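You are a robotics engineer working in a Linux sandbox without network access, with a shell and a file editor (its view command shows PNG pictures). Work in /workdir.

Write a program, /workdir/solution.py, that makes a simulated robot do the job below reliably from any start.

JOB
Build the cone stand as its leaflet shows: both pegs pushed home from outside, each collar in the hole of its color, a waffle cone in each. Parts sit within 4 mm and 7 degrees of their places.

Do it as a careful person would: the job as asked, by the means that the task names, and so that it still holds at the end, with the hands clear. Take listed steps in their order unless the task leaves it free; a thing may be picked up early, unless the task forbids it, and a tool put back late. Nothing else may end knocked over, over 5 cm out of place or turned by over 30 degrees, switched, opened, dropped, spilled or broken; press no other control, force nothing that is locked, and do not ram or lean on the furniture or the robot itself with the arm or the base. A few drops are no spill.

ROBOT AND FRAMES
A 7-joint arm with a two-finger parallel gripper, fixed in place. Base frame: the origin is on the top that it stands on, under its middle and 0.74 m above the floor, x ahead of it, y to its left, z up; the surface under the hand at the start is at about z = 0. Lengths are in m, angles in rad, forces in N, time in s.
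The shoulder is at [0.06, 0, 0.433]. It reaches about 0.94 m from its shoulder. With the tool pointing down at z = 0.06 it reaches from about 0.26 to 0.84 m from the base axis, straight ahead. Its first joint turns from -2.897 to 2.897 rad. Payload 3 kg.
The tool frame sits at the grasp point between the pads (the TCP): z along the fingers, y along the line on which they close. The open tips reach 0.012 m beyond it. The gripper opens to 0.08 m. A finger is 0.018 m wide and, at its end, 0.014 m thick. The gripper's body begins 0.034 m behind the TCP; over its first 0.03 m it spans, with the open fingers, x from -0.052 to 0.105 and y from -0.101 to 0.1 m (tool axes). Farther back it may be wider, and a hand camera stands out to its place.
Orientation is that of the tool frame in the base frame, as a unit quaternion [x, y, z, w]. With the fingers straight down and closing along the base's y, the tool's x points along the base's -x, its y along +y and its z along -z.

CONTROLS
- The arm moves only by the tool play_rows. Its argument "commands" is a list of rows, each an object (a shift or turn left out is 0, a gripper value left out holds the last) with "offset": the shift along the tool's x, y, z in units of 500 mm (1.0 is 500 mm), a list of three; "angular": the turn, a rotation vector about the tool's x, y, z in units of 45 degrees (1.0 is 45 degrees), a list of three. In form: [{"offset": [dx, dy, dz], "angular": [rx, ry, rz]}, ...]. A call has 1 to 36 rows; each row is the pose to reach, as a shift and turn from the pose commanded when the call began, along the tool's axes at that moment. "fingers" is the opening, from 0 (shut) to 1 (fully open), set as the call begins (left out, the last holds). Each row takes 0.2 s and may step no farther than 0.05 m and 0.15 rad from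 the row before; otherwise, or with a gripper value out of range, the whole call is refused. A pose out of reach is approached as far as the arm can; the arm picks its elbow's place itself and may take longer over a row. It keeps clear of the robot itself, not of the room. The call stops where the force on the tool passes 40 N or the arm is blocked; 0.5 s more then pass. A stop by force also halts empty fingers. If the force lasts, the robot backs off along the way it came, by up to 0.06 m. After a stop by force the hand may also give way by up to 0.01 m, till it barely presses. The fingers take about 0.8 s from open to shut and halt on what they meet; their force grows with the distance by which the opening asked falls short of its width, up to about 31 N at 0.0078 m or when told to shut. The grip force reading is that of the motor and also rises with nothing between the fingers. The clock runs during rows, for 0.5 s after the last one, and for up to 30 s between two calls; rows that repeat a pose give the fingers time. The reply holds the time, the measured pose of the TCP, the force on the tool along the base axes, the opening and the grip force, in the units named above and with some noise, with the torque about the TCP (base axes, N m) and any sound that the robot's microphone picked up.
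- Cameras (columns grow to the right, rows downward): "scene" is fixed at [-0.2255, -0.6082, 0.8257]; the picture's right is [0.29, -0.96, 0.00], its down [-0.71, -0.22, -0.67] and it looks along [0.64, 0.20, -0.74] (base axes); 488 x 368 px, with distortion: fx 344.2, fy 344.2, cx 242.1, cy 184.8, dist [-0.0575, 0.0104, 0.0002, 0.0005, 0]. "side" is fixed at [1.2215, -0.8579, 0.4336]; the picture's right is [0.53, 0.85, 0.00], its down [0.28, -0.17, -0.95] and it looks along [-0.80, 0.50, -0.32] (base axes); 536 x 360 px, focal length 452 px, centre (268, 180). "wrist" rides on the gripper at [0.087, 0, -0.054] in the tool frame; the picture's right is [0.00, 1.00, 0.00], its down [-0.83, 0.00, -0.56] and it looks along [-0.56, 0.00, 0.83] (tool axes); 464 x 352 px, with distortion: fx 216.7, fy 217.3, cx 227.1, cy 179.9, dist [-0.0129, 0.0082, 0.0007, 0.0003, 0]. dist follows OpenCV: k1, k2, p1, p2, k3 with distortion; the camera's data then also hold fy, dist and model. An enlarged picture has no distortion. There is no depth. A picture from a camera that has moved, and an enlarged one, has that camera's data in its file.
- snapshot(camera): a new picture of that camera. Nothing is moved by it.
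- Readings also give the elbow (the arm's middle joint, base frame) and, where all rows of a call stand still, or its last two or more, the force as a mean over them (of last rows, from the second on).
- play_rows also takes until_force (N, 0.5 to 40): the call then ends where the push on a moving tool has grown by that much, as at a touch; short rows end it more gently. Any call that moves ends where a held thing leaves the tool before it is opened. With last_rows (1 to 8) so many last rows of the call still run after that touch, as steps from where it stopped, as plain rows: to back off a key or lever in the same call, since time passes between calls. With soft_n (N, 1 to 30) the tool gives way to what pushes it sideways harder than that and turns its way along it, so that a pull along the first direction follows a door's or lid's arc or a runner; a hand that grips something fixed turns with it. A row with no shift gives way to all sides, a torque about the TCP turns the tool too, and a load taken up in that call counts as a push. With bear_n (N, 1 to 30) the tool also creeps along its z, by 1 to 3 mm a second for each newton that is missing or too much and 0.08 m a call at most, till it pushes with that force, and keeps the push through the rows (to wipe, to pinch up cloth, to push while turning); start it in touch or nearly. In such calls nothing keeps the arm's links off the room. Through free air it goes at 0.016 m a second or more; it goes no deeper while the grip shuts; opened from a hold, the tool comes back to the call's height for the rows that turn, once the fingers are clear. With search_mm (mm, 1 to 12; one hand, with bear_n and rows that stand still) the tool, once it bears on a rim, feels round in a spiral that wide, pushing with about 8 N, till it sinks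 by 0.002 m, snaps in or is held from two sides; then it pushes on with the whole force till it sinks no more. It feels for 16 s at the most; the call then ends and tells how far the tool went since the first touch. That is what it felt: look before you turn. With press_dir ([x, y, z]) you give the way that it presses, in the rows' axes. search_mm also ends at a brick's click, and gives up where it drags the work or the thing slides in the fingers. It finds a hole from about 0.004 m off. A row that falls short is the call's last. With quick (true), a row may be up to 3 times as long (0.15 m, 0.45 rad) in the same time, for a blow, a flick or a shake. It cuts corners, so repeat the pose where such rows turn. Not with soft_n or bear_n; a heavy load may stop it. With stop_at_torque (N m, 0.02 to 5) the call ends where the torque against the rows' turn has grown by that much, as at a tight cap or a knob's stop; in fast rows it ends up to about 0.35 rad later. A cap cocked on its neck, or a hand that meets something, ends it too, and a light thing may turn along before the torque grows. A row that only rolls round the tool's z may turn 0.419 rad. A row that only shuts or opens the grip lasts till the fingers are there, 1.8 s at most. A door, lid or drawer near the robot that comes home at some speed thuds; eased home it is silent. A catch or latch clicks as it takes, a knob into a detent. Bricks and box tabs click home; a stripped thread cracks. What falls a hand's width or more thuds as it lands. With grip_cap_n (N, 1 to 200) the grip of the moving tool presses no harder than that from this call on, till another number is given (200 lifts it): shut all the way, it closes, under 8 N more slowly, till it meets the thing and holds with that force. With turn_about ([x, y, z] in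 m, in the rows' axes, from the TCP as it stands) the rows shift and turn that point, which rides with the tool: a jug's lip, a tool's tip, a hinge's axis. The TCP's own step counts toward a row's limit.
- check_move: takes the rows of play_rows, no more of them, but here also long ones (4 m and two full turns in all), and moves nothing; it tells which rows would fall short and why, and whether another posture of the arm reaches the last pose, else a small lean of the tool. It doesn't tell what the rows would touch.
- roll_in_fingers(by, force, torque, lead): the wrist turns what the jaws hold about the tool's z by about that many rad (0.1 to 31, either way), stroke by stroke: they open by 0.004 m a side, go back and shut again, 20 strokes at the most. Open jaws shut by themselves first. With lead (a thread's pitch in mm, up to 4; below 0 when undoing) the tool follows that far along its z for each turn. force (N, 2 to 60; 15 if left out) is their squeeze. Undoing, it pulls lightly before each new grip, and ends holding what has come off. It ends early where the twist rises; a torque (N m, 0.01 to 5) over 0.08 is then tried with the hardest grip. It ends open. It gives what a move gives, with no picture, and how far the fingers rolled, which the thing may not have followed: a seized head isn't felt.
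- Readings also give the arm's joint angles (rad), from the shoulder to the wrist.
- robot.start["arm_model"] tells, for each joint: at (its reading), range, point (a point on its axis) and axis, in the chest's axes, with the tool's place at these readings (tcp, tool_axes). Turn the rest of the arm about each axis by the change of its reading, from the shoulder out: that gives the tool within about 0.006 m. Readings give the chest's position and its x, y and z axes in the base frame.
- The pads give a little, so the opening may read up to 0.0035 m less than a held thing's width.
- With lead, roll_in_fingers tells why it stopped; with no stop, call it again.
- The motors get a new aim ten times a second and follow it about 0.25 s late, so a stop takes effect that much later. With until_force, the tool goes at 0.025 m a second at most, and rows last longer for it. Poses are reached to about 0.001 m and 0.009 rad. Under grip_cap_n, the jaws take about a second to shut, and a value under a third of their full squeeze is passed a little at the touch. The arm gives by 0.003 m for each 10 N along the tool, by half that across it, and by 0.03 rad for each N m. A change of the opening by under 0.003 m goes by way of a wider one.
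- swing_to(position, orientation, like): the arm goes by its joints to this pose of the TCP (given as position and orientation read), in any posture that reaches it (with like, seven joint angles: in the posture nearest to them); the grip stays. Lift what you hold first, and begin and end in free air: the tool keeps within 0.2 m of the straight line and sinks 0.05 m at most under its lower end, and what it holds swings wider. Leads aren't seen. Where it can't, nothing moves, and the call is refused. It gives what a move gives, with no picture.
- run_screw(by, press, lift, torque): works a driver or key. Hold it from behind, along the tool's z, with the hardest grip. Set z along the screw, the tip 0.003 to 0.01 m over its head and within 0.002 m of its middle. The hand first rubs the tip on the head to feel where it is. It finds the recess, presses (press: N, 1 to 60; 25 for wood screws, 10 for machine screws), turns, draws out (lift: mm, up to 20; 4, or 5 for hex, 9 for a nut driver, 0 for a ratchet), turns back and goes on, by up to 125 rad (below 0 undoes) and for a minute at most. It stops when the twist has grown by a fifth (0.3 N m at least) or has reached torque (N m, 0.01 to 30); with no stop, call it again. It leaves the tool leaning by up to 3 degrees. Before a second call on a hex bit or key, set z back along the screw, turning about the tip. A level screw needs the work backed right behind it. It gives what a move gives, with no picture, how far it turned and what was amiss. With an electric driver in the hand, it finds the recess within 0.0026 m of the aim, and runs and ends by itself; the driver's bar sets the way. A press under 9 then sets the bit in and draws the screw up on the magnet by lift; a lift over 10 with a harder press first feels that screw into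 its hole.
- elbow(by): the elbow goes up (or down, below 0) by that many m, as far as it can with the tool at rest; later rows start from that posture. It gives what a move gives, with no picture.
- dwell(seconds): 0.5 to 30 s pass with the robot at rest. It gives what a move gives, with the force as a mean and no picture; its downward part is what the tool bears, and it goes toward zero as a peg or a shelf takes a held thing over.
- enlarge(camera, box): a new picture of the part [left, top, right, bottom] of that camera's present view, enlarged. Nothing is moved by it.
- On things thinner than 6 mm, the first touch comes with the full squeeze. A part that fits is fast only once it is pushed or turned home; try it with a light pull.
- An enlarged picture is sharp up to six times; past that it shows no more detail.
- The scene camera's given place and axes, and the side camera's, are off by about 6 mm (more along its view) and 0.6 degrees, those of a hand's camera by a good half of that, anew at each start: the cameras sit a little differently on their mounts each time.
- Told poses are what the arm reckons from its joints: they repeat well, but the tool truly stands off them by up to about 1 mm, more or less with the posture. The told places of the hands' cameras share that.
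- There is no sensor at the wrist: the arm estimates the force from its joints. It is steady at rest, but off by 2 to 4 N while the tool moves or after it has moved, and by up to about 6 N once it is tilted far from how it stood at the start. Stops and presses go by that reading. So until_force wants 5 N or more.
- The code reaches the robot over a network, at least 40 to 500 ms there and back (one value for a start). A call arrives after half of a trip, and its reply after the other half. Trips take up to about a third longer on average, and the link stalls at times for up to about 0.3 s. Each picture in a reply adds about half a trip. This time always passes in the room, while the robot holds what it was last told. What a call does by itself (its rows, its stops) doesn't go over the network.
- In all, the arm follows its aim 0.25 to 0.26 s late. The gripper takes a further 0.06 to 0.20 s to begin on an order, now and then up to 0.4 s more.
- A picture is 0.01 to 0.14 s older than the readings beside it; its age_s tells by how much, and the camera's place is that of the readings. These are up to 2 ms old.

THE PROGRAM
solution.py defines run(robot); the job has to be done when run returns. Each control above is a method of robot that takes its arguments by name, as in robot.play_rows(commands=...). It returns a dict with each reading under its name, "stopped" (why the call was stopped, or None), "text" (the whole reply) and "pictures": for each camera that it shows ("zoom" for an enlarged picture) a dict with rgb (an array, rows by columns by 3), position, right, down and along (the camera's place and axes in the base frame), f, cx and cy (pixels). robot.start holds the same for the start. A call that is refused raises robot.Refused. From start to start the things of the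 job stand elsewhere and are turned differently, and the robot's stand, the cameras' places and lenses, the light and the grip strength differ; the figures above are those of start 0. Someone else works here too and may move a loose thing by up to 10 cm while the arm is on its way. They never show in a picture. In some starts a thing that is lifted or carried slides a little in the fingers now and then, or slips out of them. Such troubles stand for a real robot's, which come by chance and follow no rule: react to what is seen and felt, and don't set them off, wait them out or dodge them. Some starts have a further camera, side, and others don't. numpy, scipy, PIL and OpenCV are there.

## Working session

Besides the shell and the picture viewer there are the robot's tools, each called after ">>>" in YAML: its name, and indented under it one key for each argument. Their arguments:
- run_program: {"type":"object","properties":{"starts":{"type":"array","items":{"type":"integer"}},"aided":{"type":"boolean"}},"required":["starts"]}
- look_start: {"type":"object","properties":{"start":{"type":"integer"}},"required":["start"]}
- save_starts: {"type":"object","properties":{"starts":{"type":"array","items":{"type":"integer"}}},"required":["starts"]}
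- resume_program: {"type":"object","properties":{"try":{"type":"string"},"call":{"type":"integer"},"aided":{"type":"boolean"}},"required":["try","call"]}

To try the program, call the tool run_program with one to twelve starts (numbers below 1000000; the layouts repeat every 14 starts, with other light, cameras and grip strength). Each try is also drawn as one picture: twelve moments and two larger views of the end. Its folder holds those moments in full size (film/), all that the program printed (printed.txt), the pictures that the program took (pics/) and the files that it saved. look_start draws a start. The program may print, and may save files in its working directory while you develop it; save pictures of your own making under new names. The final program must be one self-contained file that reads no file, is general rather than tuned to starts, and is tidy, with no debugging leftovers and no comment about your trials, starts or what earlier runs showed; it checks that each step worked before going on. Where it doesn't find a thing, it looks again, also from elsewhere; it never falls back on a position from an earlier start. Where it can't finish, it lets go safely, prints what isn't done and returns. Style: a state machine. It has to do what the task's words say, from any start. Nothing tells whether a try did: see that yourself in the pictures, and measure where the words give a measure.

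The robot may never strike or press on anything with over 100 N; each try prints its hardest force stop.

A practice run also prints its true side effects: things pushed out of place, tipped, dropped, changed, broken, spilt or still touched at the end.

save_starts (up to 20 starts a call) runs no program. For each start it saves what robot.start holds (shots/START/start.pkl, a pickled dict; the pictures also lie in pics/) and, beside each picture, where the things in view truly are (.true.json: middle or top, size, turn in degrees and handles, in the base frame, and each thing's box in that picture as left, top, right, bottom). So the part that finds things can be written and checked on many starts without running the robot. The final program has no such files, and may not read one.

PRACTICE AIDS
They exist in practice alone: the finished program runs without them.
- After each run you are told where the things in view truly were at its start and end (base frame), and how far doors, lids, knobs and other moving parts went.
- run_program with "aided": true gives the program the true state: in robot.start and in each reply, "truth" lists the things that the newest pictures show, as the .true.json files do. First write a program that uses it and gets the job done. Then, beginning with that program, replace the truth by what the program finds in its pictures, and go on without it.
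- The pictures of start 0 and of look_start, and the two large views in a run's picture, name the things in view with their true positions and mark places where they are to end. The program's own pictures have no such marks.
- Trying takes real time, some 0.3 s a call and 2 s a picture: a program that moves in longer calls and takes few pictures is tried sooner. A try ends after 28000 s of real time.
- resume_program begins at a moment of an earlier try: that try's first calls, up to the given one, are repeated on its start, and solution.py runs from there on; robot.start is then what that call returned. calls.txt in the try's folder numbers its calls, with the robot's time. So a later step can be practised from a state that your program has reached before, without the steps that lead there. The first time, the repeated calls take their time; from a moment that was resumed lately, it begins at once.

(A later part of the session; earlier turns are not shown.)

```bash
cd /workdir && wc -l src/* dev/hook.py && cat src/a_head.py src/b_shapes.py
```

```text
  107 src/a_head.py
  265 src/b_shapes.py
  290 src/c_vision.py
  147 src/d_arm.py
  207 src/e_plan.py
  196 src/f_world.py
  386 src/g_builder.py
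  103 dev/hook.py
 1701 total
"""Builds the cone stand as its leaflet shows.

The parts are found with the wrist camera by fitting their models to the pictures.  Grasps and paths are
planned on a height map of everything that was found.  A state machine (Builder) takes the parts in the
leaflet's order, and looks at each one before it is gripped, in the hand, and again in its place.
Lengths are in m and angles in rad, except in the part models, which are in mm.
"""
from collections import Counter, namedtuple
from functools import cached_property, lru_cache

import cv2
import numpy as np
from scipy.spatial.transform import Rotation

MM = 1e-3
DEG = np.pi / 180
UP = np.array([0.0, 0.0, 1.0])


class Trouble(Exception):
    """A step did not go as planned."""


# ---------------------------------------------------------------- poses (4 x 4, singly or in stacks)

def pose(at=(0, 0, 0), turn=(0, 0, 0)):
    """The pose with this origin and this rotation vector."""
    at, turn = np.broadcast_arrays(np.asarray(at, float), np.asarray(turn, float))
    result = np.zeros(at.shape[:-1] + (4, 4))
    result[..., :3, :3] = Rotation.from_rotvec(turn.reshape(-1, 3).copy()).as_matrix().reshape(at.shape + (3,))
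    result[..., :3, 3] = at
    result[..., 3, 3] = 1
    return result


def spin(axis, angle):
    """Turns about the x, y or z axis (0, 1 or 2)."""
    return pose(turn=np.multiply.outer(angle, np.eye(3)[axis]))


def from_axes(at, x, y, z):
    result = pose(at)
    result[:3, :3] = Rotation.from_matrix(np.column_stack([x, y, z])).as_matrix()
    return result


def inverse(frame):
    return np.linalg.inv(frame)


def rotvec(frame):
    return Rotation.from_matrix(frame[..., :3, :3]).as_rotvec()


def carry(frame, points):
    """Points given in the frame (or in each of a stack of frames), in the frame's parent."""
    return points @ frame[..., :3, :3].swapaxes(-1, -2) + frame[..., None, :3, 3]


def apart(first, second):
    """The distance and the angle between two poses."""
    step = inverse(first) @ second
    return norm(step[..., :3, 3]), norm(rotvec(step))


def between(first, second, shares):
    """Poses on the straight way from the first to the second."""
    step = inverse(first) @ second
    return first @ pose(np.outer(shares, step[:3, 3]), np.outer(shares, rotvec(step)))


def eased(steps):
    """Shares of a way that start and end gently, none longer than one of so many even steps."""
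    shares = np.linspace(0, 1, int(1.5 * steps) + 3)[1:]
    return shares ** 2 * (3 - 2 * shares)


def raised(frame, height):
    return pose(np.multiply.outer(height, UP)) @ frame


def heading(frame):
    return np.arctan2(frame[..., 1, 0] - frame[..., 0, 1], frame[..., 0, 0] + frame[..., 1, 1])


def norm(vectors):
    return np.linalg.norm(vectors, axis=-1)


def unit(vectors):
    return vectors / (norm(vectors)[..., None] + 1e-12)


def span(reach, step):
    """Evenly spaced values from -reach to reach, zero among them."""
    return np.linspace(-reach, reach, 2 * int(np.ceil(reach / step - 1e-9)) + 1)


def grid(*axes):
    return np.stack(np.meshgrid(*axes, indexing='ij'), -1).reshape(-1, len(axes))


def some(rows, count):
    """At most so many of the rows, taken from all over."""
    return rows[np.sort(np.random.default_rng(0).permutation(len(rows))[:count])]


# ---------------------------------------------------------------- models of the parts

AIR, SLATE, STEEL, GREEN, WOOD, BROWN, WAFFLE, PURPLE, PINK, BLACK, BLUE, TABLE = range(12)


class Prism:
    """A prism (in mm) over a rectangle of half sizes a, b with corner radius r, wider at its top by grow."""

    def __init__(self, tint, a, b, bottom, top, x=0, y=0, r=0, grow=0):
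        self.tint = tint
        self.middle, self.half = np.array([x, y]) * MM, np.array([a, b]) * MM
        self.bottom, self.top, self.r = bottom * MM, top * MM, r * MM
        self.slope = grow / (top - bottom)
        self.round = a == b == r

    def holds(self, points):
        x, y = (np.abs(points[..., k] - self.middle[k]) - self.half[k] + self.r for k in (0, 1))
        z = points[..., 2]
        outside = np.hypot(np.maximum(x, 0), np.maximum(y, 0)) - self.r if self.r else np.maximum(x, y)
        return (outside <= self.slope * (z - self.bottom)) & (z >= self.bottom) & (z <= self.top)

    def outline(self, z, step):
        """Points round the prism at this height, and their outward directions."""
        grown = self.slope * (z - self.bottom)
        r = self.r + grown if self.r else 0
        core = self.half + grown - r
        points, angles = [], []
        for side in range(4):
            first, second = (core * [(1, -1), (1, 1), (-1, 1), (-1, -1)][k % 4] for k in (side, side + 1))
            count = int(np.ceil(norm(second - first) / step - 1e-6))
            points += [first + (second - first) * (k + 0.5) / count for k in range(count)]
            angles += [side] * count
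            count = int(np.ceil(r * np.pi / 2 / step))
            points += [second] * count
            angles += [side + (k + 0.5) / count for k in range(count)]
        angles = np.array(angles) * np.pi / 2
        outward = np.c_[np.cos(angles), np.sin(angles), 0 * angles]
        return np.c_[np.array(points) + self.middle, 0 * angles + z] + r * outward, outward

    def heights(self, step):
        count = int(np.ceil((self.top - self.bottom) / step))
        return self.bottom + (self.top - self.bottom) * (np.arange(count) + 0.5) / count

    def edges(self, step):
        """Rows of a point and a direction along the prism's edges."""
        rows = []
        for z in (self.bottom, self.top):
            points, outward = self.outline(z, step)
            rows.append(np.c_[points, np.cross(UP, outward)])
        for corner in grid((-1, 1), (-1, 1)) if not self.r else ():
            z = self.heights(step)
            places = self.middle + corner * (self.half + self.slope * (z[:, None] - self.bottom))
            along = np.r_[corner * self.slope, 1]
            rows.append(np.c_[places, z, np.tile(along / norm(along), (len(z), 1))])
        return np.vstack(rows)

    def contour(self, eye, step):
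        """Like edges, for the two lines at which a round prism curves out of sight."""
        off = eye[:2] - self.middle
        cosine = (self.r + self.slope * (eye[2] - self.bottom)) / (norm(off) + 1e-9)
        rows = [np.empty((0, 6))]
        for side in (-1, 1) if self.round and abs(cosine) < 0.97 else ():
            angle = np.arctan2(off[1], off[0]) + side * np.arccos(cosine)
            outward, z = np.array([np.cos(angle), np.sin(angle)]), self.heights(step)
            places = self.middle + np.outer(self.r + self.slope * (z - self.bottom), outward)
            along = np.r_[outward * self.slope, 1]
            rows.append(np.c_[places, z, np.tile(along / norm(along), (len(z), 1))])
        return np.vstack(rows)

    def skin(self, step):
        """Rows of a point and a direction across the prism's faces."""
        rows = [np.c_[self.outline(z, step)] for z in self.heights(step)]
        for z in (self.bottom, self.top):
            half = self.half + self.slope * (z - self.bottom) - 1e-5
            places = self.middle + grid(span(half[0], step), span(half[1], step))
            points = np.c_[places, np.full(len(places), z)]
            points = points[self.holds(points)]
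            rows.append(np.c_[points, np.tile(UP, (len(points), 1))])
        return np.vstack(rows)


def disc(tint, r, bottom, top, x=0, grow=0):
    return Prism(tint, r, r, bottom, top, x=x, r=r, grow=grow)


Pinch = namedtuple('Pinch', 'at axis width cost')


class Shape:
    """A solid made of prisms; later ones override earlier ones, and those of AIR cut holes.

    Its origin is the middle of its underside as it sits in the stand.  symmetry counts the turns about z
    that leave it alike.  rests are the turns (in degrees) in which it can lie, the usual one first, and lift
    is its height over the tray as it is laid out.  Pinches tell where, along which axis and across what
    width it can be gripped, and squeeze how hard.
    """

    def __init__(self, prisms, step=3, rounding=0, symmetry=1, rests=((0, 0, 0),), lift=0, pinches=(), squeeze=200):
        self.prisms, self.pinches, self.squeeze = prisms, pinches, squeeze
        self.step, self.rounding, self.lift = step * MM, rounding * MM, lift * MM
        self.round = symmetry > 2
        self.twins = spin(2, np.arange(symmetry) * 2 * np.pi / symmetry)
        self.turns = pose(turn=np.array(rests, float) * DEG)
        solids = [p for p in prisms if p.tint != AIR]
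        halves = [p.half + max(p.slope, 0) * (p.top - p.bottom) for p in solids]
        self.low = np.min([np.r_[p.middle - h, p.bottom] for p, h in zip(solids, halves)], 0)
        self.high = np.max([np.r_[p.middle + h, p.top] for p, h in zip(solids, halves)], 0)
        self.middle = (self.low + self.high) / 2
        self.radius = norm(self.high - self.low) / 2
        self.corners = grid(*zip(self.low, self.high))

    def tint_at(self, points):
        tints = np.zeros(points.shape[:-1], int)
        for prism in self.prisms:
            tints[prism.holds(points)] = prism.tint
        return tints

    @cached_property
    def creases(self):
        """The edges at which the surface bends or changes colour, and the way out of those that are square."""
        edges = np.vstack([p.edges(self.step) for p in self.prisms])
        edges = edges[np.sort(np.unique(np.round(edges[:, :3], 4), axis=0, return_index=True)[1])]
        first = unit(np.cross(edges[:, 3:], np.where(np.abs(edges[:, 5:]) > 0.3, [1.0, 0, 0], UP)))
        angles = (np.arange(12)[:, None, None] + 0.4) * np.pi / 6
        probes = np.cos(angles) * first + np.sin(angles) * np.cross(edges[:, 3:], first)
        tints = self.tint_at(edges[:, :3] + 0.3 * MM * probes)
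        solid = (tints != AIR).sum(0)
        painted = tints.max(0) != np.where(tints == AIR, TABLE, tints).min(0)
        outward = unit((probes * (tints == AIR)[..., None]).sum(0)) * (solid == 3)[:, None]
        return np.c_[edges, outward][(solid > 0) & (solid < 12) & ((solid != 6) | painted)]

    def edges(self, eye):
        """Rows of a point and a direction along each line that it shows to an eye in its own frame."""
        edges = np.vstack([self.creases] + [np.pad(p.contour(eye, self.step), ((0, 0), (0, 3)))
                                            for p in self.prisms if p.tint != AIR])
        points, along, outward = np.split(edges, 3, axis=1)
        aside = np.cross(unit(eye - points), along)
        end_on, aside = norm(aside) < 0.25, unit(aside)
        aside *= np.where(self.tint_at(points + 0.2 * MM * aside) == AIR, 1, -1)[:, None]
        shown = ~end_on & ~self.hides(points + 0.2 * MM * aside, eye)
        facing = (aside * outward).sum(1, keepdims=True)
        bulge = np.where(np.abs(facing) > 0.71, aside * np.sign(facing), outward)
        return np.c_[points + self.rounding * (bulge - np.sqrt(2) * outward), along][shown]

    @cached_property
    def skin(self):
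        """Rows of a point on the surface and its tint."""
        rows = np.vstack([p.skin(1.4 * MM) for p in self.prisms])
        inner, outer = (self.tint_at(rows[:, :3] + side * 0.2 * MM * rows[:, 3:]) for side in (-1, 1))
        return np.c_[rows[:, :3], inner + outer][(inner == AIR) != (outer == AIR)]

    @cached_property
    def points(self):
        """A thinner cloud of surface points."""
        points = self.skin[:, :3]
        return points[np.unique(np.round(points / (5 * MM)), axis=0, return_index=True)[1]]

    @cached_property
    def rests(self):
        """The poses in which it can lie with its middle over the origin."""
        middles = carry(self.turns, self.middle[None])[:, 0]
        lowest = carry(self.turns, self.skin[:, :3])[..., 2].min(1)
        return pose(-np.c_[middles[:, :2], lowest]) @ self.turns

    def headings(self, frame):
        """The angle about the vertical after which it looks the same again as it lies."""
        return 2 * np.pi / (len(self.twins) if abs(frame[2, 2]) > 0.9 else 1)

    def hides(self, points, eye):
        """Which of the points it keeps from an eye; all in its own frame."""
        rays = eye - points
        rays /= norm(rays)[:, None]
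        with np.errstate(divide='ignore', invalid='ignore'):
            walls = (np.array([self.low, self.high])[:, None] - points) / rays
        enter = np.maximum(np.nanmax(walls.min(0), 1), 0.8 * MM)
        leave = np.minimum(np.nanmin(walls.max(0), 1), norm(eye - points))
        hidden = enter < leave
        steps = enter[hidden] + (leave - enter)[hidden] * np.linspace(0.01, 0.99, 36)[:, None] ** 1.6
        hidden[hidden] = self.tint_at(points[hidden] + steps[..., None] * rays[hidden]).any(0)
        return hidden


Thing = namedtuple('Thing', 'shape pose')


def middle(thing):
    return carry(thing.pose, thing.shape.middle[None])[..., 0, :]


def aligned(thing, frame):
    """Of the poses in which the thing looks as it does now, the nearest to the frame."""
    if thing.shape.round:
        return thing.pose @ spin(2, heading(inverse(thing.pose) @ frame))
    twins = thing.pose @ thing.shape.twins
    return twins[apart(twins, frame)[1].argmin()]


def deviation(thing, frame):
    """How far the thing is shifted and turned from lying in the frame."""
    return norm(middle(thing) - middle(Thing(thing.shape, frame))), apart(aligned(thing, frame), frame)[1]


RECESS_X, SLOT_X = 62, 140
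RINGS = {PURPLE: -93, PINK: -31, BLACK: 31, BLUE: 93}
COLOUR_NAMES = {PURPLE: 'purple', PINK: 'pink', BLACK: 'black', BLUE: 'blue'}
BOTH = (-1, 1)

FOOT = Shape([Prism(SLATE, 165, 50, 0, 24)]
             + [Prism(AIR, 57.4, 28.4, 16, 24, x=s * RECESS_X) for s in BOTH]
             + [Prism(AIR, 4.6, 20.7, 6, 24, x=s * SLOT_X) for s in BOTH], step=4, symmetry=2)

DISH = Shape([Prism(STEEL, 56, 27, 0, 22, r=6.5), Prism(AIR, 53.2, 24.2, 2.7, 22, r=4)],
             rounding=1.2, symmetry=2, rests=((0, 0, 0), (180, 0, 0), (90, 0, 0), (0, 90, 0)),
             pinches=(Pinch((54.6, 0, 21), 0, 2.8, 0), Pinch((0, 25.6, 21), 1, 2.8, 1), Pinch((0, 0, 11), 1, 54, 2),
                      Pinch((0, 10, 11), 2, 22, 3), Pinch((30, 0, 11), 1, 54, 3)))

UPRIGHT = Shape([Prism(GREEN, 2, 18, 0, 2, grow=2), Prism(GREEN, 4, 20, 2, 18), Prism(GREEN, 4, 28, 18, 100),
                 Prism(GREEN, 4, 15, 100, 128), Prism(GREEN, 4, 15, 128, 130, grow=-2), Prism(AIR, 4, 4.6, 108, 117.4)],
                step=2, symmetry=2, rests=((0, 0, 0), (0, 90, 0)), lift=0.7,
                pinches=(Pinch((0, 0, 116), 0, 8, 0), Pinch((0, 0, 116), 1, 30, 2), Pinch((0, 0, 85), 1, 56, 2)))

RACK = Shape([Prism(GREEN, 162, 29, 0, 8)]
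             + [disc(tint, 26.2, 7.5, 8, x=x) for tint, x in RINGS.items()]
             + [disc(AIR, 22.3, 0, 8, x=x) for x in RINGS.values()]
             + [Prism(AIR, 4.8, 15.8, 0, 8, x=s * SLOT_X) for s in BOTH], step=4, rounding=0.3, lift=8,
             pinches=(Pinch((0, 0, 6), 0, 19, 0), Pinch((0, 0, 6), 1, 58, 1)))

PEG = Shape([Prism(BROWN, 8, 8, 0, 18, x=-10), Prism(BROWN, 10, 4.1, 0, 8.2, x=8)], step=1.2, rounding=0.7,
            rests=((0, 0, 0), (90, 0, 0), (-90, 0, 0), (180, 0, 0), (0, -90, 0)),
            pinches=(Pinch((-14, 0, 9), 1, 16, 0), Pinch((-10, 0, 9), 1, 16, 1), Pinch((-10, 0, 9), 2, 18, 1)))

COLLARS = {tint: Shape([disc(tint, 21.5, 0, 7.5), disc(tint, 26.4, 7.5, 18), disc(AIR, 15, 0, 18, grow=3.4)],
                       step=2, rounding=0.3, symmetry=24, rests=((0, 0, 0), (180, 0, 0), (0, 90, 0)),
                       pinches=(Pinch((0, 0, 13), 1, 53, 0), Pinch((0, 22, 13), 1, 9, 2)))
           for tint in RINGS}

CONE = Shape([disc(WAFFLE, 3.4, 0, 102, grow=19.2), disc(BROWN, 22.7, 102, 120, grow=3.4),
              disc(AIR, 3, 10, 120, grow=20.5)],
             step=2, symmetry=24, rests=((0, 180, 0), (0, 79.3, 0)), squeeze=6,
             pinches=(Pinch((0, 0, 42), 1, 25, 0), Pinch((0, 0, 106), 1, 49, 0)))

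PART_TRAY = Shape([Prism(WOOD, 119.5, 172, 0, 10), Prism(WOOD, 119.5, 4, 10, 34, y=168)]
                  + [Prism(WOOD, 35, 3.5, 10, 18, x=80, y=s * 124 - 5.5) for s in BOTH]
                  + [Prism(WOOD, 12, 29, 10, 27, x=x, y=105.5) for x in (-85, -30)], step=6)
CONE_TRAY = Shape([Prism(WOOD, 100, 172, 0, 10), Prism(WOOD, 100, 4, 10, 34, y=168)], step=6)
TRAY_TOP = 10 * MM


def fingers(narrow, wide, margin=0):
    """The room (in the tool frame) that the fingers sweep between two openings, with a margin in mm."""
    inner, outer = narrow / MM / 2, wide / MM / 2
    return [Prism(BLACK, x + margin, (outer - inner + thick) / 2 + margin, back, front,
                  y=s * ((outer + inner + thick) / 2 + set_back))
            for s in BOTH for x, thick, set_back, back, front in ((9, 14.5, 0, -8, 12), (10.5, 21, 4, -34, -8))]


def palm(margin=0):
    """The gripper's body and its camera."""
    blocks = ((21, 102, -60, -34, 0), (31, 102, -140, -60, 0), (17, 18, -81, -43, -36),
              (19, 15, -83, -47, 91), (30, 7, -98, -68, 50))
    return [Prism(BLACK, a + margin, b + margin, back - margin, front + margin, x=x) for a, b, back, front, x in blocks]


def cloud(prisms, step):
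    return np.vstack([rows[:, :3] for p in prisms for rows in (p.edges(step), p.skin(step))])
```

```bash
cd /workdir && cat src/c_vision.py src/d_arm.py
```

```text
# ---------------------------------------------------------------- seeing

# Hue of each tint against the white of the table: log(red / green), log(blue / green) and log(brightness),
# and how far each of these may stray.
PALETTE = {
    SLATE: ((-0.02, 0.04, -1.1), (0.12, 0.14, 0.75)),
    STEEL: ((0.02, -0.03, -0.75), (0.16, 0.2, 0.65)),
    GREEN: ((-0.28, -0.12, -0.6), (0.2, 0.2, 1.0)),
    WOOD: ((0.24, -0.5, -0.4), (0.16, 0.28, 0.7)),
    BROWN: ((0.29, -0.38, -1.3), (0.2, 0.34, 0.8)),
    WAFFLE: ((0.36, -0.66, -0.4), (0.17, 0.28, 0.8)),
    PURPLE: ((0.28, 0.47, -0.7), (0.2, 0.24, 1.0)),
    PINK: ((0.62, 0.2, -0.4), (0.3, 0.17, 0.9)),
    BLACK: ((0.0, -0.12, -1.6), (0.3, 0.26, 0.85)),
    BLUE: ((-0.2, 0.48, -0.6), (0.3, 0.26, 1.0)),
    TABLE: ((0, 0, 0), (0.1, 0.15, 0.55)),
}

LYING = np.array([30 * MM, 30 * MM, 0.3 * MM, 0.002, 0.002, 0.5])
FREE = np.array([10 * MM, 10 * MM, 10 * MM, 0.2, 0.2, 0.2])

Match = namedtuple('Match', 'pose support colour seen')


def told_pose(picture):
    return from_axes(picture['position'], picture['right'], picture['down'], picture['along'])


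def table_white(rgb):
    """The colour of the table, from a picture that shows much of it."""
    pixels = rgb.reshape(-1, 3)[::7]
    low, high = np.percentile(pixels.min(1), (60, 90))
    return np.median(pixels[(pixels.min(1) >= low) & (pixels.min(1) <= high)], 0)


class View:
    """An undistorted picture.  The camera truly stands at told @ mount."""

    def __init__(self, picture, mount, white, hand):
        self.told = told_pose(picture)
        self.camera = self.told @ mount
        self.f, self.centre = picture['f'], np.array([picture['cx'], picture['cy']])
        self.rgb = np.asarray(picture['rgb'], np.float32) / 255
        self.size = np.array(self.rgb.shape[1::-1])
        self.white = table_white(self.rgb) if white is None else white
        self.fingers, self.blockers = [hand], []
        self.spreads = {}
        lab = cv2.GaussianBlur(cv2.cvtColor(self.rgb, cv2.COLOR_RGB2Lab), (0, 0), 1.0)
        self.slopes = [cv2.Sobel(lab, -1, 1 - k, k, scale=1 / 8) for k in (0, 1)]
        self.grain = float(np.percentile(norm(self.slopes[0]), 35))

    @property
    def eye(self):
        return self.camera[:3, 3]

    def project(self, points):
        """Pixels of points in the room, and their distances along the camera's axis."""
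        local = (points - self.eye) @ self.camera[:3, :3]
        depth = np.maximum(local[..., 2], 1e-3)
        return self.centre + self.f * local[..., :2] / depth[..., None], depth

    def covers(self, pixels):
        return ((pixels > 2) & (pixels < self.size - 3)).all(-1)

    def normals(self, points, directions):
        """Directions in the picture across edges in the room."""
        along = self.project(points + 1e-4 * directions)[0] - self.project(points)[0]
        return unit(along[..., ::-1] * (-1, 1))

    def eye_in(self, frame):
        return carry(inverse(frame), self.eye[None])[0]

    def in_sight(self, points):
        """Which points in the room are in the picture and not behind a blocker."""
        free = self.covers(self.project(points)[0])
        for blocker in self.fingers + self.blockers:
            free[free] = ~blocker.shape.hides(carry(inverse(blocker.pose), points[free]), self.eye_in(blocker.pose))
        return free

    def edges(self, thing):
        edges = thing.shape.edges(self.eye_in(thing.pose))
        return edges[self.in_sight(carry(thing.pose, edges[:, :3]))]

    def skin(self, thing, count):
        skin = some(thing.shape.skin, 3 * count)
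        skin = skin[~thing.shape.hides(skin[:, :3], self.eye_in(thing.pose))]
        return skin[self.in_sight(carry(thing.pose, skin[:, :3]))]

    @cached_property
    def hues(self):
        red, green, blue = np.moveaxis(np.log((cv2.GaussianBlur(self.rgb, (0, 0), 1.2) + 0.03) / (self.white + 0.03)), -1, 0)
        return np.dstack([red - green, blue - green, np.maximum(np.maximum(red, green), blue)])

    @cached_property
    def tints(self):
        """For each tint, how well each pixel goes with it."""
        maps = np.zeros((TABLE + 1,) + self.rgb.shape[:2], np.float32)
        for tint, (usual, leeway) in PALETTE.items():
            maps[tint] = 1 / (1 + (((self.hues - usual) / leeway) ** 2).sum(-1) ** 3)
        return maps

    @cached_property
    def ridges(self):
        """For each of 8 directions, how clearly an edge runs across it at each pixel."""
        across, down = self.slopes
        whole = (across ** 2 + down ** 2).sum(-1) + 1e-9
        maps = []
        for angle in np.arange(8) * np.pi / 8:
            part = ((across * np.float32(np.cos(angle)) + down * np.float32(np.sin(angle))) ** 2).sum(-1)
            maps.append(part / (part + (4 * self.grain + 0.4) ** 2) * (part / whole) ** 3)
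        return maps

    def spread(self, pixels):
        """The ridges, widened by so many pixels."""
        if pixels not in self.spreads:
            widen = np.ones((2 * pixels + 1,) * 2, np.uint8)
            self.spreads[pixels] = np.array([cv2.GaussianBlur(cv2.dilate(m, widen), (0, 0), 0.6 * pixels + 0.5)
                                             for m in self.ridges])
        return self.spreads[pixels]

    def average(self, maps, layers, pixels):
        """The mean of the maps over rows of pixels; what is out of the picture counts little."""
        column, row = np.moveaxis(np.clip(pixels + 0.5, 0, self.size - 1).astype(int), -1, 0)
        return np.where(self.covers(pixels), maps[layers, row, column], 0.25).mean(-1)

    def colour_score(self, poses, skin):
        return self.average(self.tints, skin[:, 3].astype(int), self.project(carry(poses, skin[:, :3]))[0])

    def edge_score(self, poses, edges, slack):
        points = carry(poses, edges[:, :3])
        pixels, depth = self.project(points)
        normals = self.normals(points, edges[:, 3:] @ poses[..., :3, :3].swapaxes(-1, -2))
        layers = np.round(np.arctan2(normals[..., 1], normals[..., 0]) * 8 / np.pi).astype(int) % 8
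        return self.average(self.spread(int(slack * self.f / depth.mean() + 0.5)), layers, pixels)

    def trace(self, thing, reach):
        """Seeks the picture's edges across those of the thing, within reach.

        Gives the thing's edge points in sight, the pixels found for them, the directions sought in and
        whether anything was found.
        """
        edges = self.edges(thing)
        points = carry(thing.pose, edges[:, :3])
        pixels, depth = self.project(points)
        normals = self.normals(points, edges[:, 3:] @ thing.pose[:3, :3].T)
        if not len(points):
            return edges[:, :3], pixels, normals, np.zeros(0, bool)
        reach = np.clip(reach * self.f / depth, 2.0, 40)[:, None]
        steps = np.arange(-int(reach.max()) - 2, int(reach.max()) + 3)
        along = normals[:, ::-1] * (-1, 1)
        lines = (pixels + np.array([-2, 0, 2])[:, None, None] * along)[:, :, None] + normals[:, None] * steps[:, None]
        slopes = np.stack([np.mean([cv2.remap(slope, line, None, cv2.INTER_LINEAR) for line in lines.astype(np.float32)], 0)
                           for slope in self.slopes], -1)
        size, askew = (norm((slopes * way[:, None, None]).sum(-1)) for way in (normals, along))
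        before, here, after, steps = size[:, :-2], size[:, 1:-1], size[:, 2:], steps[1:-1]
        peaks = (here >= before) & (here > after) & (np.abs(steps) <= reach)
        peaks &= (here > 2 * self.grain + 0.15) & (here > 2.2 * askew[:, 1:-1])
        merit = peaks * here / (here + 4 * self.grain + 1) * np.exp(-1.4 * (steps / reach) ** 2)
        best = np.arange(len(merit)), merit.argmax(1)
        between = 0.5 * (before - after)[best] / np.minimum((before - 2 * here + after)[best], -1e-9)
        found = pixels + normals * (steps[best[1]] + np.clip(between, -0.5, 0.5))[:, None]
        return edges[:, :3], found, normals, peaks[best]

    def misfit(self, frame, traced):
        """How far traced points lie off their edges (in m, at the thing), with their places and the way off."""
        points, found, normals, _ = traced
        world = carry(frame, points)
        pixels, depth = self.project(world)
        outward = np.c_[normals, -((pixels - self.centre) * normals).sum(1) / self.f] @ self.camera[:3, :3].T
        return ((pixels - found) * normals).sum(1) * depth / self.f, world, outward, depth / self.f


def fit(views, thing, leeway, basis=None, reaches=(2.5, 1.5, 1.0, 1.0), mount=False):
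    """Moves the thing's model onto the edges in the views, within a leeway along and about the axes of a basis.

    With mount, the camera's seat on the hand is corrected too.
    """
    shape, start = thing.shape, thing.pose
    basis = pose(middle(thing)) if basis is None else basis
    weights = np.r_[1 / leeway, np.repeat([1 / (4 * MM), 1 / 0.01], 3) if mount else []] ** 2
    change, cameras = np.zeros(len(weights)), [view.camera for view in views]
    frame = start
    for reach in reaches:
        traces = [view.trace(Thing(shape, frame), reach * MM) for view in views]
        for _ in range(3):
            stiffness, pull = np.diag(weights), -weights * change
            for view, traced in zip(views, traces):
                off, world, outward, pixel = view.misfit(frame, traced)
                slopes = [motion_slopes(basis, world, outward)]
                slopes = np.hstack(slopes + [-motion_slopes(view.camera, world, outward)] * mount)
                scale = np.maximum(0.2 * reach * MM, 0.5 * pixel)
                trust = traced[3] / (1 + (off / scale) ** 2) / np.maximum(0.6 * MM, 1.5 * pixel) ** 2
                stiffness += slopes.T @ (slopes * trust[:, None])
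                pull -= slopes.T @ (off * trust)
            change += np.linalg.solve(stiffness, pull)
            frame = basis @ pose(change[:3], change[3:6]) @ inverse(basis) @ start
            for view, camera in zip(views, cameras) if mount else ():
                view.camera = camera @ pose(change[6:9], change[9:])
    return judge(views, Thing(shape, frame))


def motion_slopes(basis, points, directions):
    """How far points go along their directions for a shift along, or a turn about, each axis of a basis."""
    return np.c_[directions @ basis[:3, :3], np.cross(points - basis[:3, 3], directions) @ basis[:3, :3]]


def judge(views, thing):
    """How much of the thing's edges and colours the views bear out, and what share of its edges they show."""
    hits, colours = [], []
    for view in views:
        traced = view.trace(thing, 1.0 * MM)
        off, _, _, pixel = view.misfit(thing.pose, traced)
        hits.append(traced[3] & (np.abs(off) < np.maximum(0.6 * MM, 1.2 * pixel)))
        skin = view.skin(thing, 100)
        if len(skin):
            colours.append(view.colour_score(thing.pose, skin))
    hits = np.concatenate(hits)
    return Match(thing.pose, hits.sum() / (len(hits) + 5), np.mean(colours or [0]),
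                 len(hits) / len(views) / len(thing.shape.creases))


def slide(view, thing, reach, step, basis):
    """The pose that suits the view best among those within reach along and about the axes of a basis."""
    steps = step / np.repeat([1, thing.shape.radius], 3)
    offsets = grid(*map(span, reach, steps))
    poses = basis @ pose(offsets[:, :3], offsets[:, 3:]) @ inverse(basis) @ thing.pose
    edges, skin = some(view.edges(thing), 110), view.skin(thing, 30)
    if len(edges) < 8 or len(skin) < 2:
        return thing
    scores = np.concatenate([view.edge_score(part, edges, step / 2) + 0.3 * view.colour_score(part, skin)
                             for part in np.array_split(poses, 1 + len(poses) // 3000)])
    return Thing(thing.shape, poses[np.argmax(scores - 0.02 * norm(offsets / (np.array(reach) + 1e-9)))])


def narrow_down(view, thing, reach, basis):
    """Seeks the thing coarsely, then finely, within reach along and about the axes of a basis."""
    reach = np.array(reach, float)
    for step in (max(3 * MM, reach[:3].max() / 7), 1.5 * MM):
        thing = slide(view, thing, reach, step, basis)
        reach = np.minimum(reach, step * np.repeat([1, 1.5 / thing.shape.radius], 3))
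    return thing


def locate(view, thing, reach, turn):
    """Fits a thing that lies within reach and turn of where it is thought to lie."""
    turn *= thing.shape.headings(thing.pose) > 1
    return fit([view], narrow_down(view, thing, (reach, reach, 0, 0, 0, turn), pose(middle(thing))), LYING)


def guesses(view, shape, rest, places, step, count):
    """The poses, lying in this rest at one of the places, whose colours and edges suit the view best."""
    above = carry(inverse(rest), 2 * UP[None])[0]
    skin = some(shape.skin, 600)
    if len(np.unique(skin[:, 3])) > 1:
        skin = skin[~shape.hides(skin[:, :3], above)]
    tints, counts = np.unique(skin[:, 3], return_counts=True)
    skin = np.vstack([some(skin[skin[:, 3] == tint], int(np.ceil(30 * number / len(skin))))
                      for tint, number in zip(tints, counts)])
    hull = cv2.convexHull(carry(rest, shape.points)[:, :2].astype(np.float32))[:, 0]
    border = some(np.concatenate(np.linspace(hull, np.roll(hull, 1, 0), 6)), 24)
    border = np.c_[border * (1 + 2 * step / np.abs(hull).max(0)), np.zeros(len(border))]
    border = np.c_[carry(inverse(rest), border), np.full(len(border), tints[counts.argmax()])]

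    period = shape.headings(rest)
    turns = spin(2, np.arange(0, period, min(0.3, 1.5 * step / shape.radius)) if period > 1 else [0.0]) @ rest
    places = pose(places)
    scores = np.concatenate([view.colour_score(places @ turn, skin) - 0.5 * view.colour_score(places @ turn, border)
                             for turn in turns])
    best = np.argsort(-scores)[:8000]
    poses = places[best % len(places)] @ turns[best // len(places)]
    scores = scores[best] + 2 * view.edge_score(poses, some(shape.edges(above), 80), 0.6 * step)
    middles, found = middle(Thing(shape, poses)), []
    while len(found) < count and scores.max() > 0:
        found.append(poses[scores.argmax()])
        alike = (poses[:, :3, :3] * found[-1][:3, :3]).sum((1, 2)) > 0
        scores[(norm(middles - middles[scores.argmax()]) < 20 * MM) & (alike | (len(shape.twins) > 1))] = 0
    return found


def discover(view, shape, rest, floor, count):
    """Fits the shape, lying in this rest, at its likeliest places in the view; floor gives the heights of places."""
    step = np.clip(shape.radius / 10, 4 * MM, 12 * MM)
    places = floor(view.eye[:2] + grid(span(0.7, step), span(0.7, step)))
    places = places[view.covers(view.project(places)[0])]
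    return [locate(view, Thing(shape, guess), 1.5 * step, min(0.3, 1.5 * step / shape.radius))
            for guess in (guesses(view, shape, rest, places, step, count) if len(places) else ())]


def merit(match):
    return match.support * np.sqrt(match.colour) * min(1, 0.3 + 3 * match.seen)
# ---------------------------------------------------------------- the arm

DOWN = spin(1, np.pi)
FULL_OPENING = 80 * MM


class Chain:
    """The arm's kinematics, for stacks of postures."""

    USUAL = np.array([0, 0.2, 0, 2.2, 0, 0.8, -0.8])
    BALL = 60 * MM * unit(grid((-1, 0, 1), (-1, 0, 1), (-1, -0.4, 0)))

    def __init__(self, start):
        model = start['arm_model']
        axes = unit(np.array(model['axis']))
        across = unit(np.cross(axes, (0.3, 0.5, 0.8)))
        frames = [from_axes(at, x, np.cross(z, x), z) for at, x, z in zip(model['point'], across, axes)]
        frames.append(from_axes(model['tcp'], *model['tool_axes']))
        self.links = inverse(np.array([np.eye(4)] + frames[:-1])) @ frames
        self.links[0] = from_axes(start['chest position'], *start['chest axes']) @ self.links[0]
        self.at = np.array(model['at'])
        self.low, self.high = np.array(model['range']).T
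        self.low[3] = max(self.low[3], 0.5)  # the elbow is never stretched

    def frames(self, joints):
        """The frames of the seven joints (their z is the axis) and of the tool."""
        frames = np.empty((8, len(joints), 4, 4))
        frames[0] = self.links[0]
        for k, angle in enumerate((joints - self.at).T[..., None]):
            x, y, cosine, sine = frames[k, ..., 0].copy(), frames[k, ..., 1].copy(), np.cos(angle), np.sin(angle)
            frames[k, ..., 0], frames[k, ..., 1] = cosine * x + sine * y, cosine * y - sine * x
            frames[k + 1] = (frames[k].reshape(-1, 4) @ self.links[k + 1]).reshape(-1, 4, 4)
        return frames

    def bulk(self, frames):
        """Points on the underside of the wrist and the forearm."""
        wrist, flange = frames[4, :, :3, 3], frames[6, :, :3, 3]
        forearm, bracket, ahead = frames[4:7, :, :3, 2]
        centres = [wrist + out * bracket - back * forearm
                   for out, back in ((0, 0), (0.075, 0), (0.075, 0.09), (0.05, 0.18), (0, 0.27))]
        centres += [flange - back * ahead for back in (0.03, 0.11)]
        return (np.stack(centres, 1)[:, :, None] + self.BALL).reshape(len(wrist), -1, 3)

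    def solve(self, tools):
        """Elbow-up postures for tool poses, and how awkward each is (infinite where there is none)."""
        joints = np.tile(self.USUAL, (len(tools), 1))
        joints[:, 0] = np.arctan2(*(tools - self.links[0])[:, 1::-1, 3].T)
        joints[:, 6] += heading(inverse(self.frames(joints)[7]) @ tools)
        unsolved = np.arange(len(tools))
        for _ in range(25):
            frames, goals = self.frames(joints[unsolved]), tools[unsolved]
            turn = np.cross(frames[7, :, :3, :3], goals[:, :3, :3], axis=1).sum(2) / 2
            error = np.c_[(goals - frames[7])[:, :3, 3], 0.3 * turn]
            axes = frames[:7, :, :3, 2] * (np.arange(7) != 2)[:, None, None]
            slopes = np.dstack([np.cross(axes, (frames[7] - frames[:7])[..., :3, 3]), 0.3 * axes]).swapaxes(0, 1)
            change = (slopes @ np.linalg.solve(slopes.swapaxes(1, 2) @ slopes + 2e-4 * np.eye(6), error[..., None]))[..., 0]
            joints[unsolved] += change / np.maximum(1, np.abs(change).max(1, keepdims=True) / 0.35)
            unsolved = unsolved[norm(error) > 1 * MM]
            if not len(unsolved):
                break
        centre = (self.low[6] + self.high[6]) / 2
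        joints[:, 6] = (joints[:, 6] - centre + np.pi) % (2 * np.pi) + centre - np.pi
        room = np.minimum(joints - self.low, self.high - joints)
        awkward = (np.maximum(0.4 - room, 0) ** 2).sum(1) * 25 + 0.3 * joints[:, 4] ** 2 + 0.03 * (joints[:, 6] - centre) ** 2
        awkward[room.min(1) < 0.1] = awkward[unsolved] = np.inf
        return joints, awkward


class Arm:
    """Moves the tool and takes pictures.  Poses are kept in the frame in which the camera's place is told."""

    def __init__(self, robot):
        self.robot, self.chain = robot, Chain(robot.start)
        self.drift = np.zeros(3)
        self.note(robot.start)
        self.lens = robot.start['pictures']['wrist']
        self.seat = inverse(self.tool) @ told_pose(self.lens)
        self.pairs = []

    def note(self, reply):
        self.reading = pose(reply['position'], Rotation.from_quat(reply['orientation']).as_rotvec())
        self.tool = pose(self.drift) @ self.reading
        self.joints, self.width = np.array(reply['joint angles']), reply['gripper_width']
        self.stopped = reply['stopped']

    def reconcile(self):
        """Parts the camera's seat on the hand from the small offset between readings and pictures."""
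        readings, cameras = np.array(self.pairs).swapaxes(0, 1)
        rows = [np.c_[reading[:3, :3], np.eye(3)] for reading in readings] + [np.eye(6)[3:] * 0.2]
        found = np.linalg.lstsq(np.vstack(rows), np.r_[(cameras - readings)[:, :3, 3].ravel(), 0, 0, 0], rcond=None)[0]
        turn = Rotation.from_matrix((inverse(readings) @ cameras)[:, :3, :3]).mean().as_rotvec()
        self.seat, self.drift = pose(found[:3], turn), found[3:]

    def photograph(self, points):
        """An enlarged picture of the wrist camera that takes in the points."""
        local = carry(inverse(self.tool @ self.seat), points)
        size = np.array(np.shape(self.lens['rgb'])[1::-1])
        pixels = (self.lens['cx'], self.lens['cy']) + self.lens['f'] * local[:, :2] / np.maximum(local[:, 2:], 0.01)
        low, high = np.clip([pixels.min(0), pixels.max(0)], 0, size)
        half = size * max(((high - low) / size).max(), 1 / 6) / 2
        centre = np.clip((low + high) / 2, half, size - half)
        box = np.round(np.r_[centre - half, centre + half]).astype(int).tolist()
        picture = self.robot.enlarge(camera='wrist', box=box)['pictures']['zoom']
        self.pairs.append((self.reading, told_pose(picture)))
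        self.tool = told_pose(picture) @ inverse(self.seat)
        return picture

    def follow(self, tools, **options):
        """Runs through the poses, till it is stopped."""
        for part in np.array_split(tools, np.ceil(len(tools) / 28)):
            rows = [{'offset': (step[:3, 3] / 0.5).tolist(), 'angular': (rotvec(step) / (45 * DEG)).tolist()}
                    for step in inverse(self.tool) @ part]
            self.note(self.robot.play_rows(commands=rows + rows[-1:], **options))
            if self.stopped:
                return

    def line(self, first, second, step):
        distance, angle = apart(first, second)
        return between(first, second, eased(max(distance / step, angle / 0.1)))

    def sweep(self, tools, **options):
        """Runs through poses in free air."""
        self.follow(tools, **options)
        if self.stopped:
            raise Trouble(f'the arm was stopped ({self.stopped})')

    def glide(self, tool, step=15 * MM, **options):
        self.sweep(self.line(self.tool, tool, step), **options)

    def feel(self, tool, force):
        """Goes slowly and straight toward a pose, till it meets this force; tells how far it stayed from it."""
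        distance, angle = apart(self.tool, tool)
        count = int(max(distance / (4 * MM), angle / 0.03)) + 1
        self.follow(between(self.tool, tool, (np.arange(count) + 1) / count), until_force=force)
        return apart(self.tool, tool)[0]

    def stay(self, rows, **options):
        self.note(self.robot.play_rows(commands=[{'offset': [0, 0, 0]}] * rows, **options))

    def swing(self, tool, joints):
        try:
            self.note(self.robot.swing_to(position=(tool[:3, 3] - self.drift).tolist(), like=joints.tolist(),
                                          orientation=Rotation.from_matrix(tool[:3, :3]).as_quat().tolist()))
        except self.robot.Refused as refusal:
            raise Trouble(f'the arm cannot get there ({refusal})') from None
```

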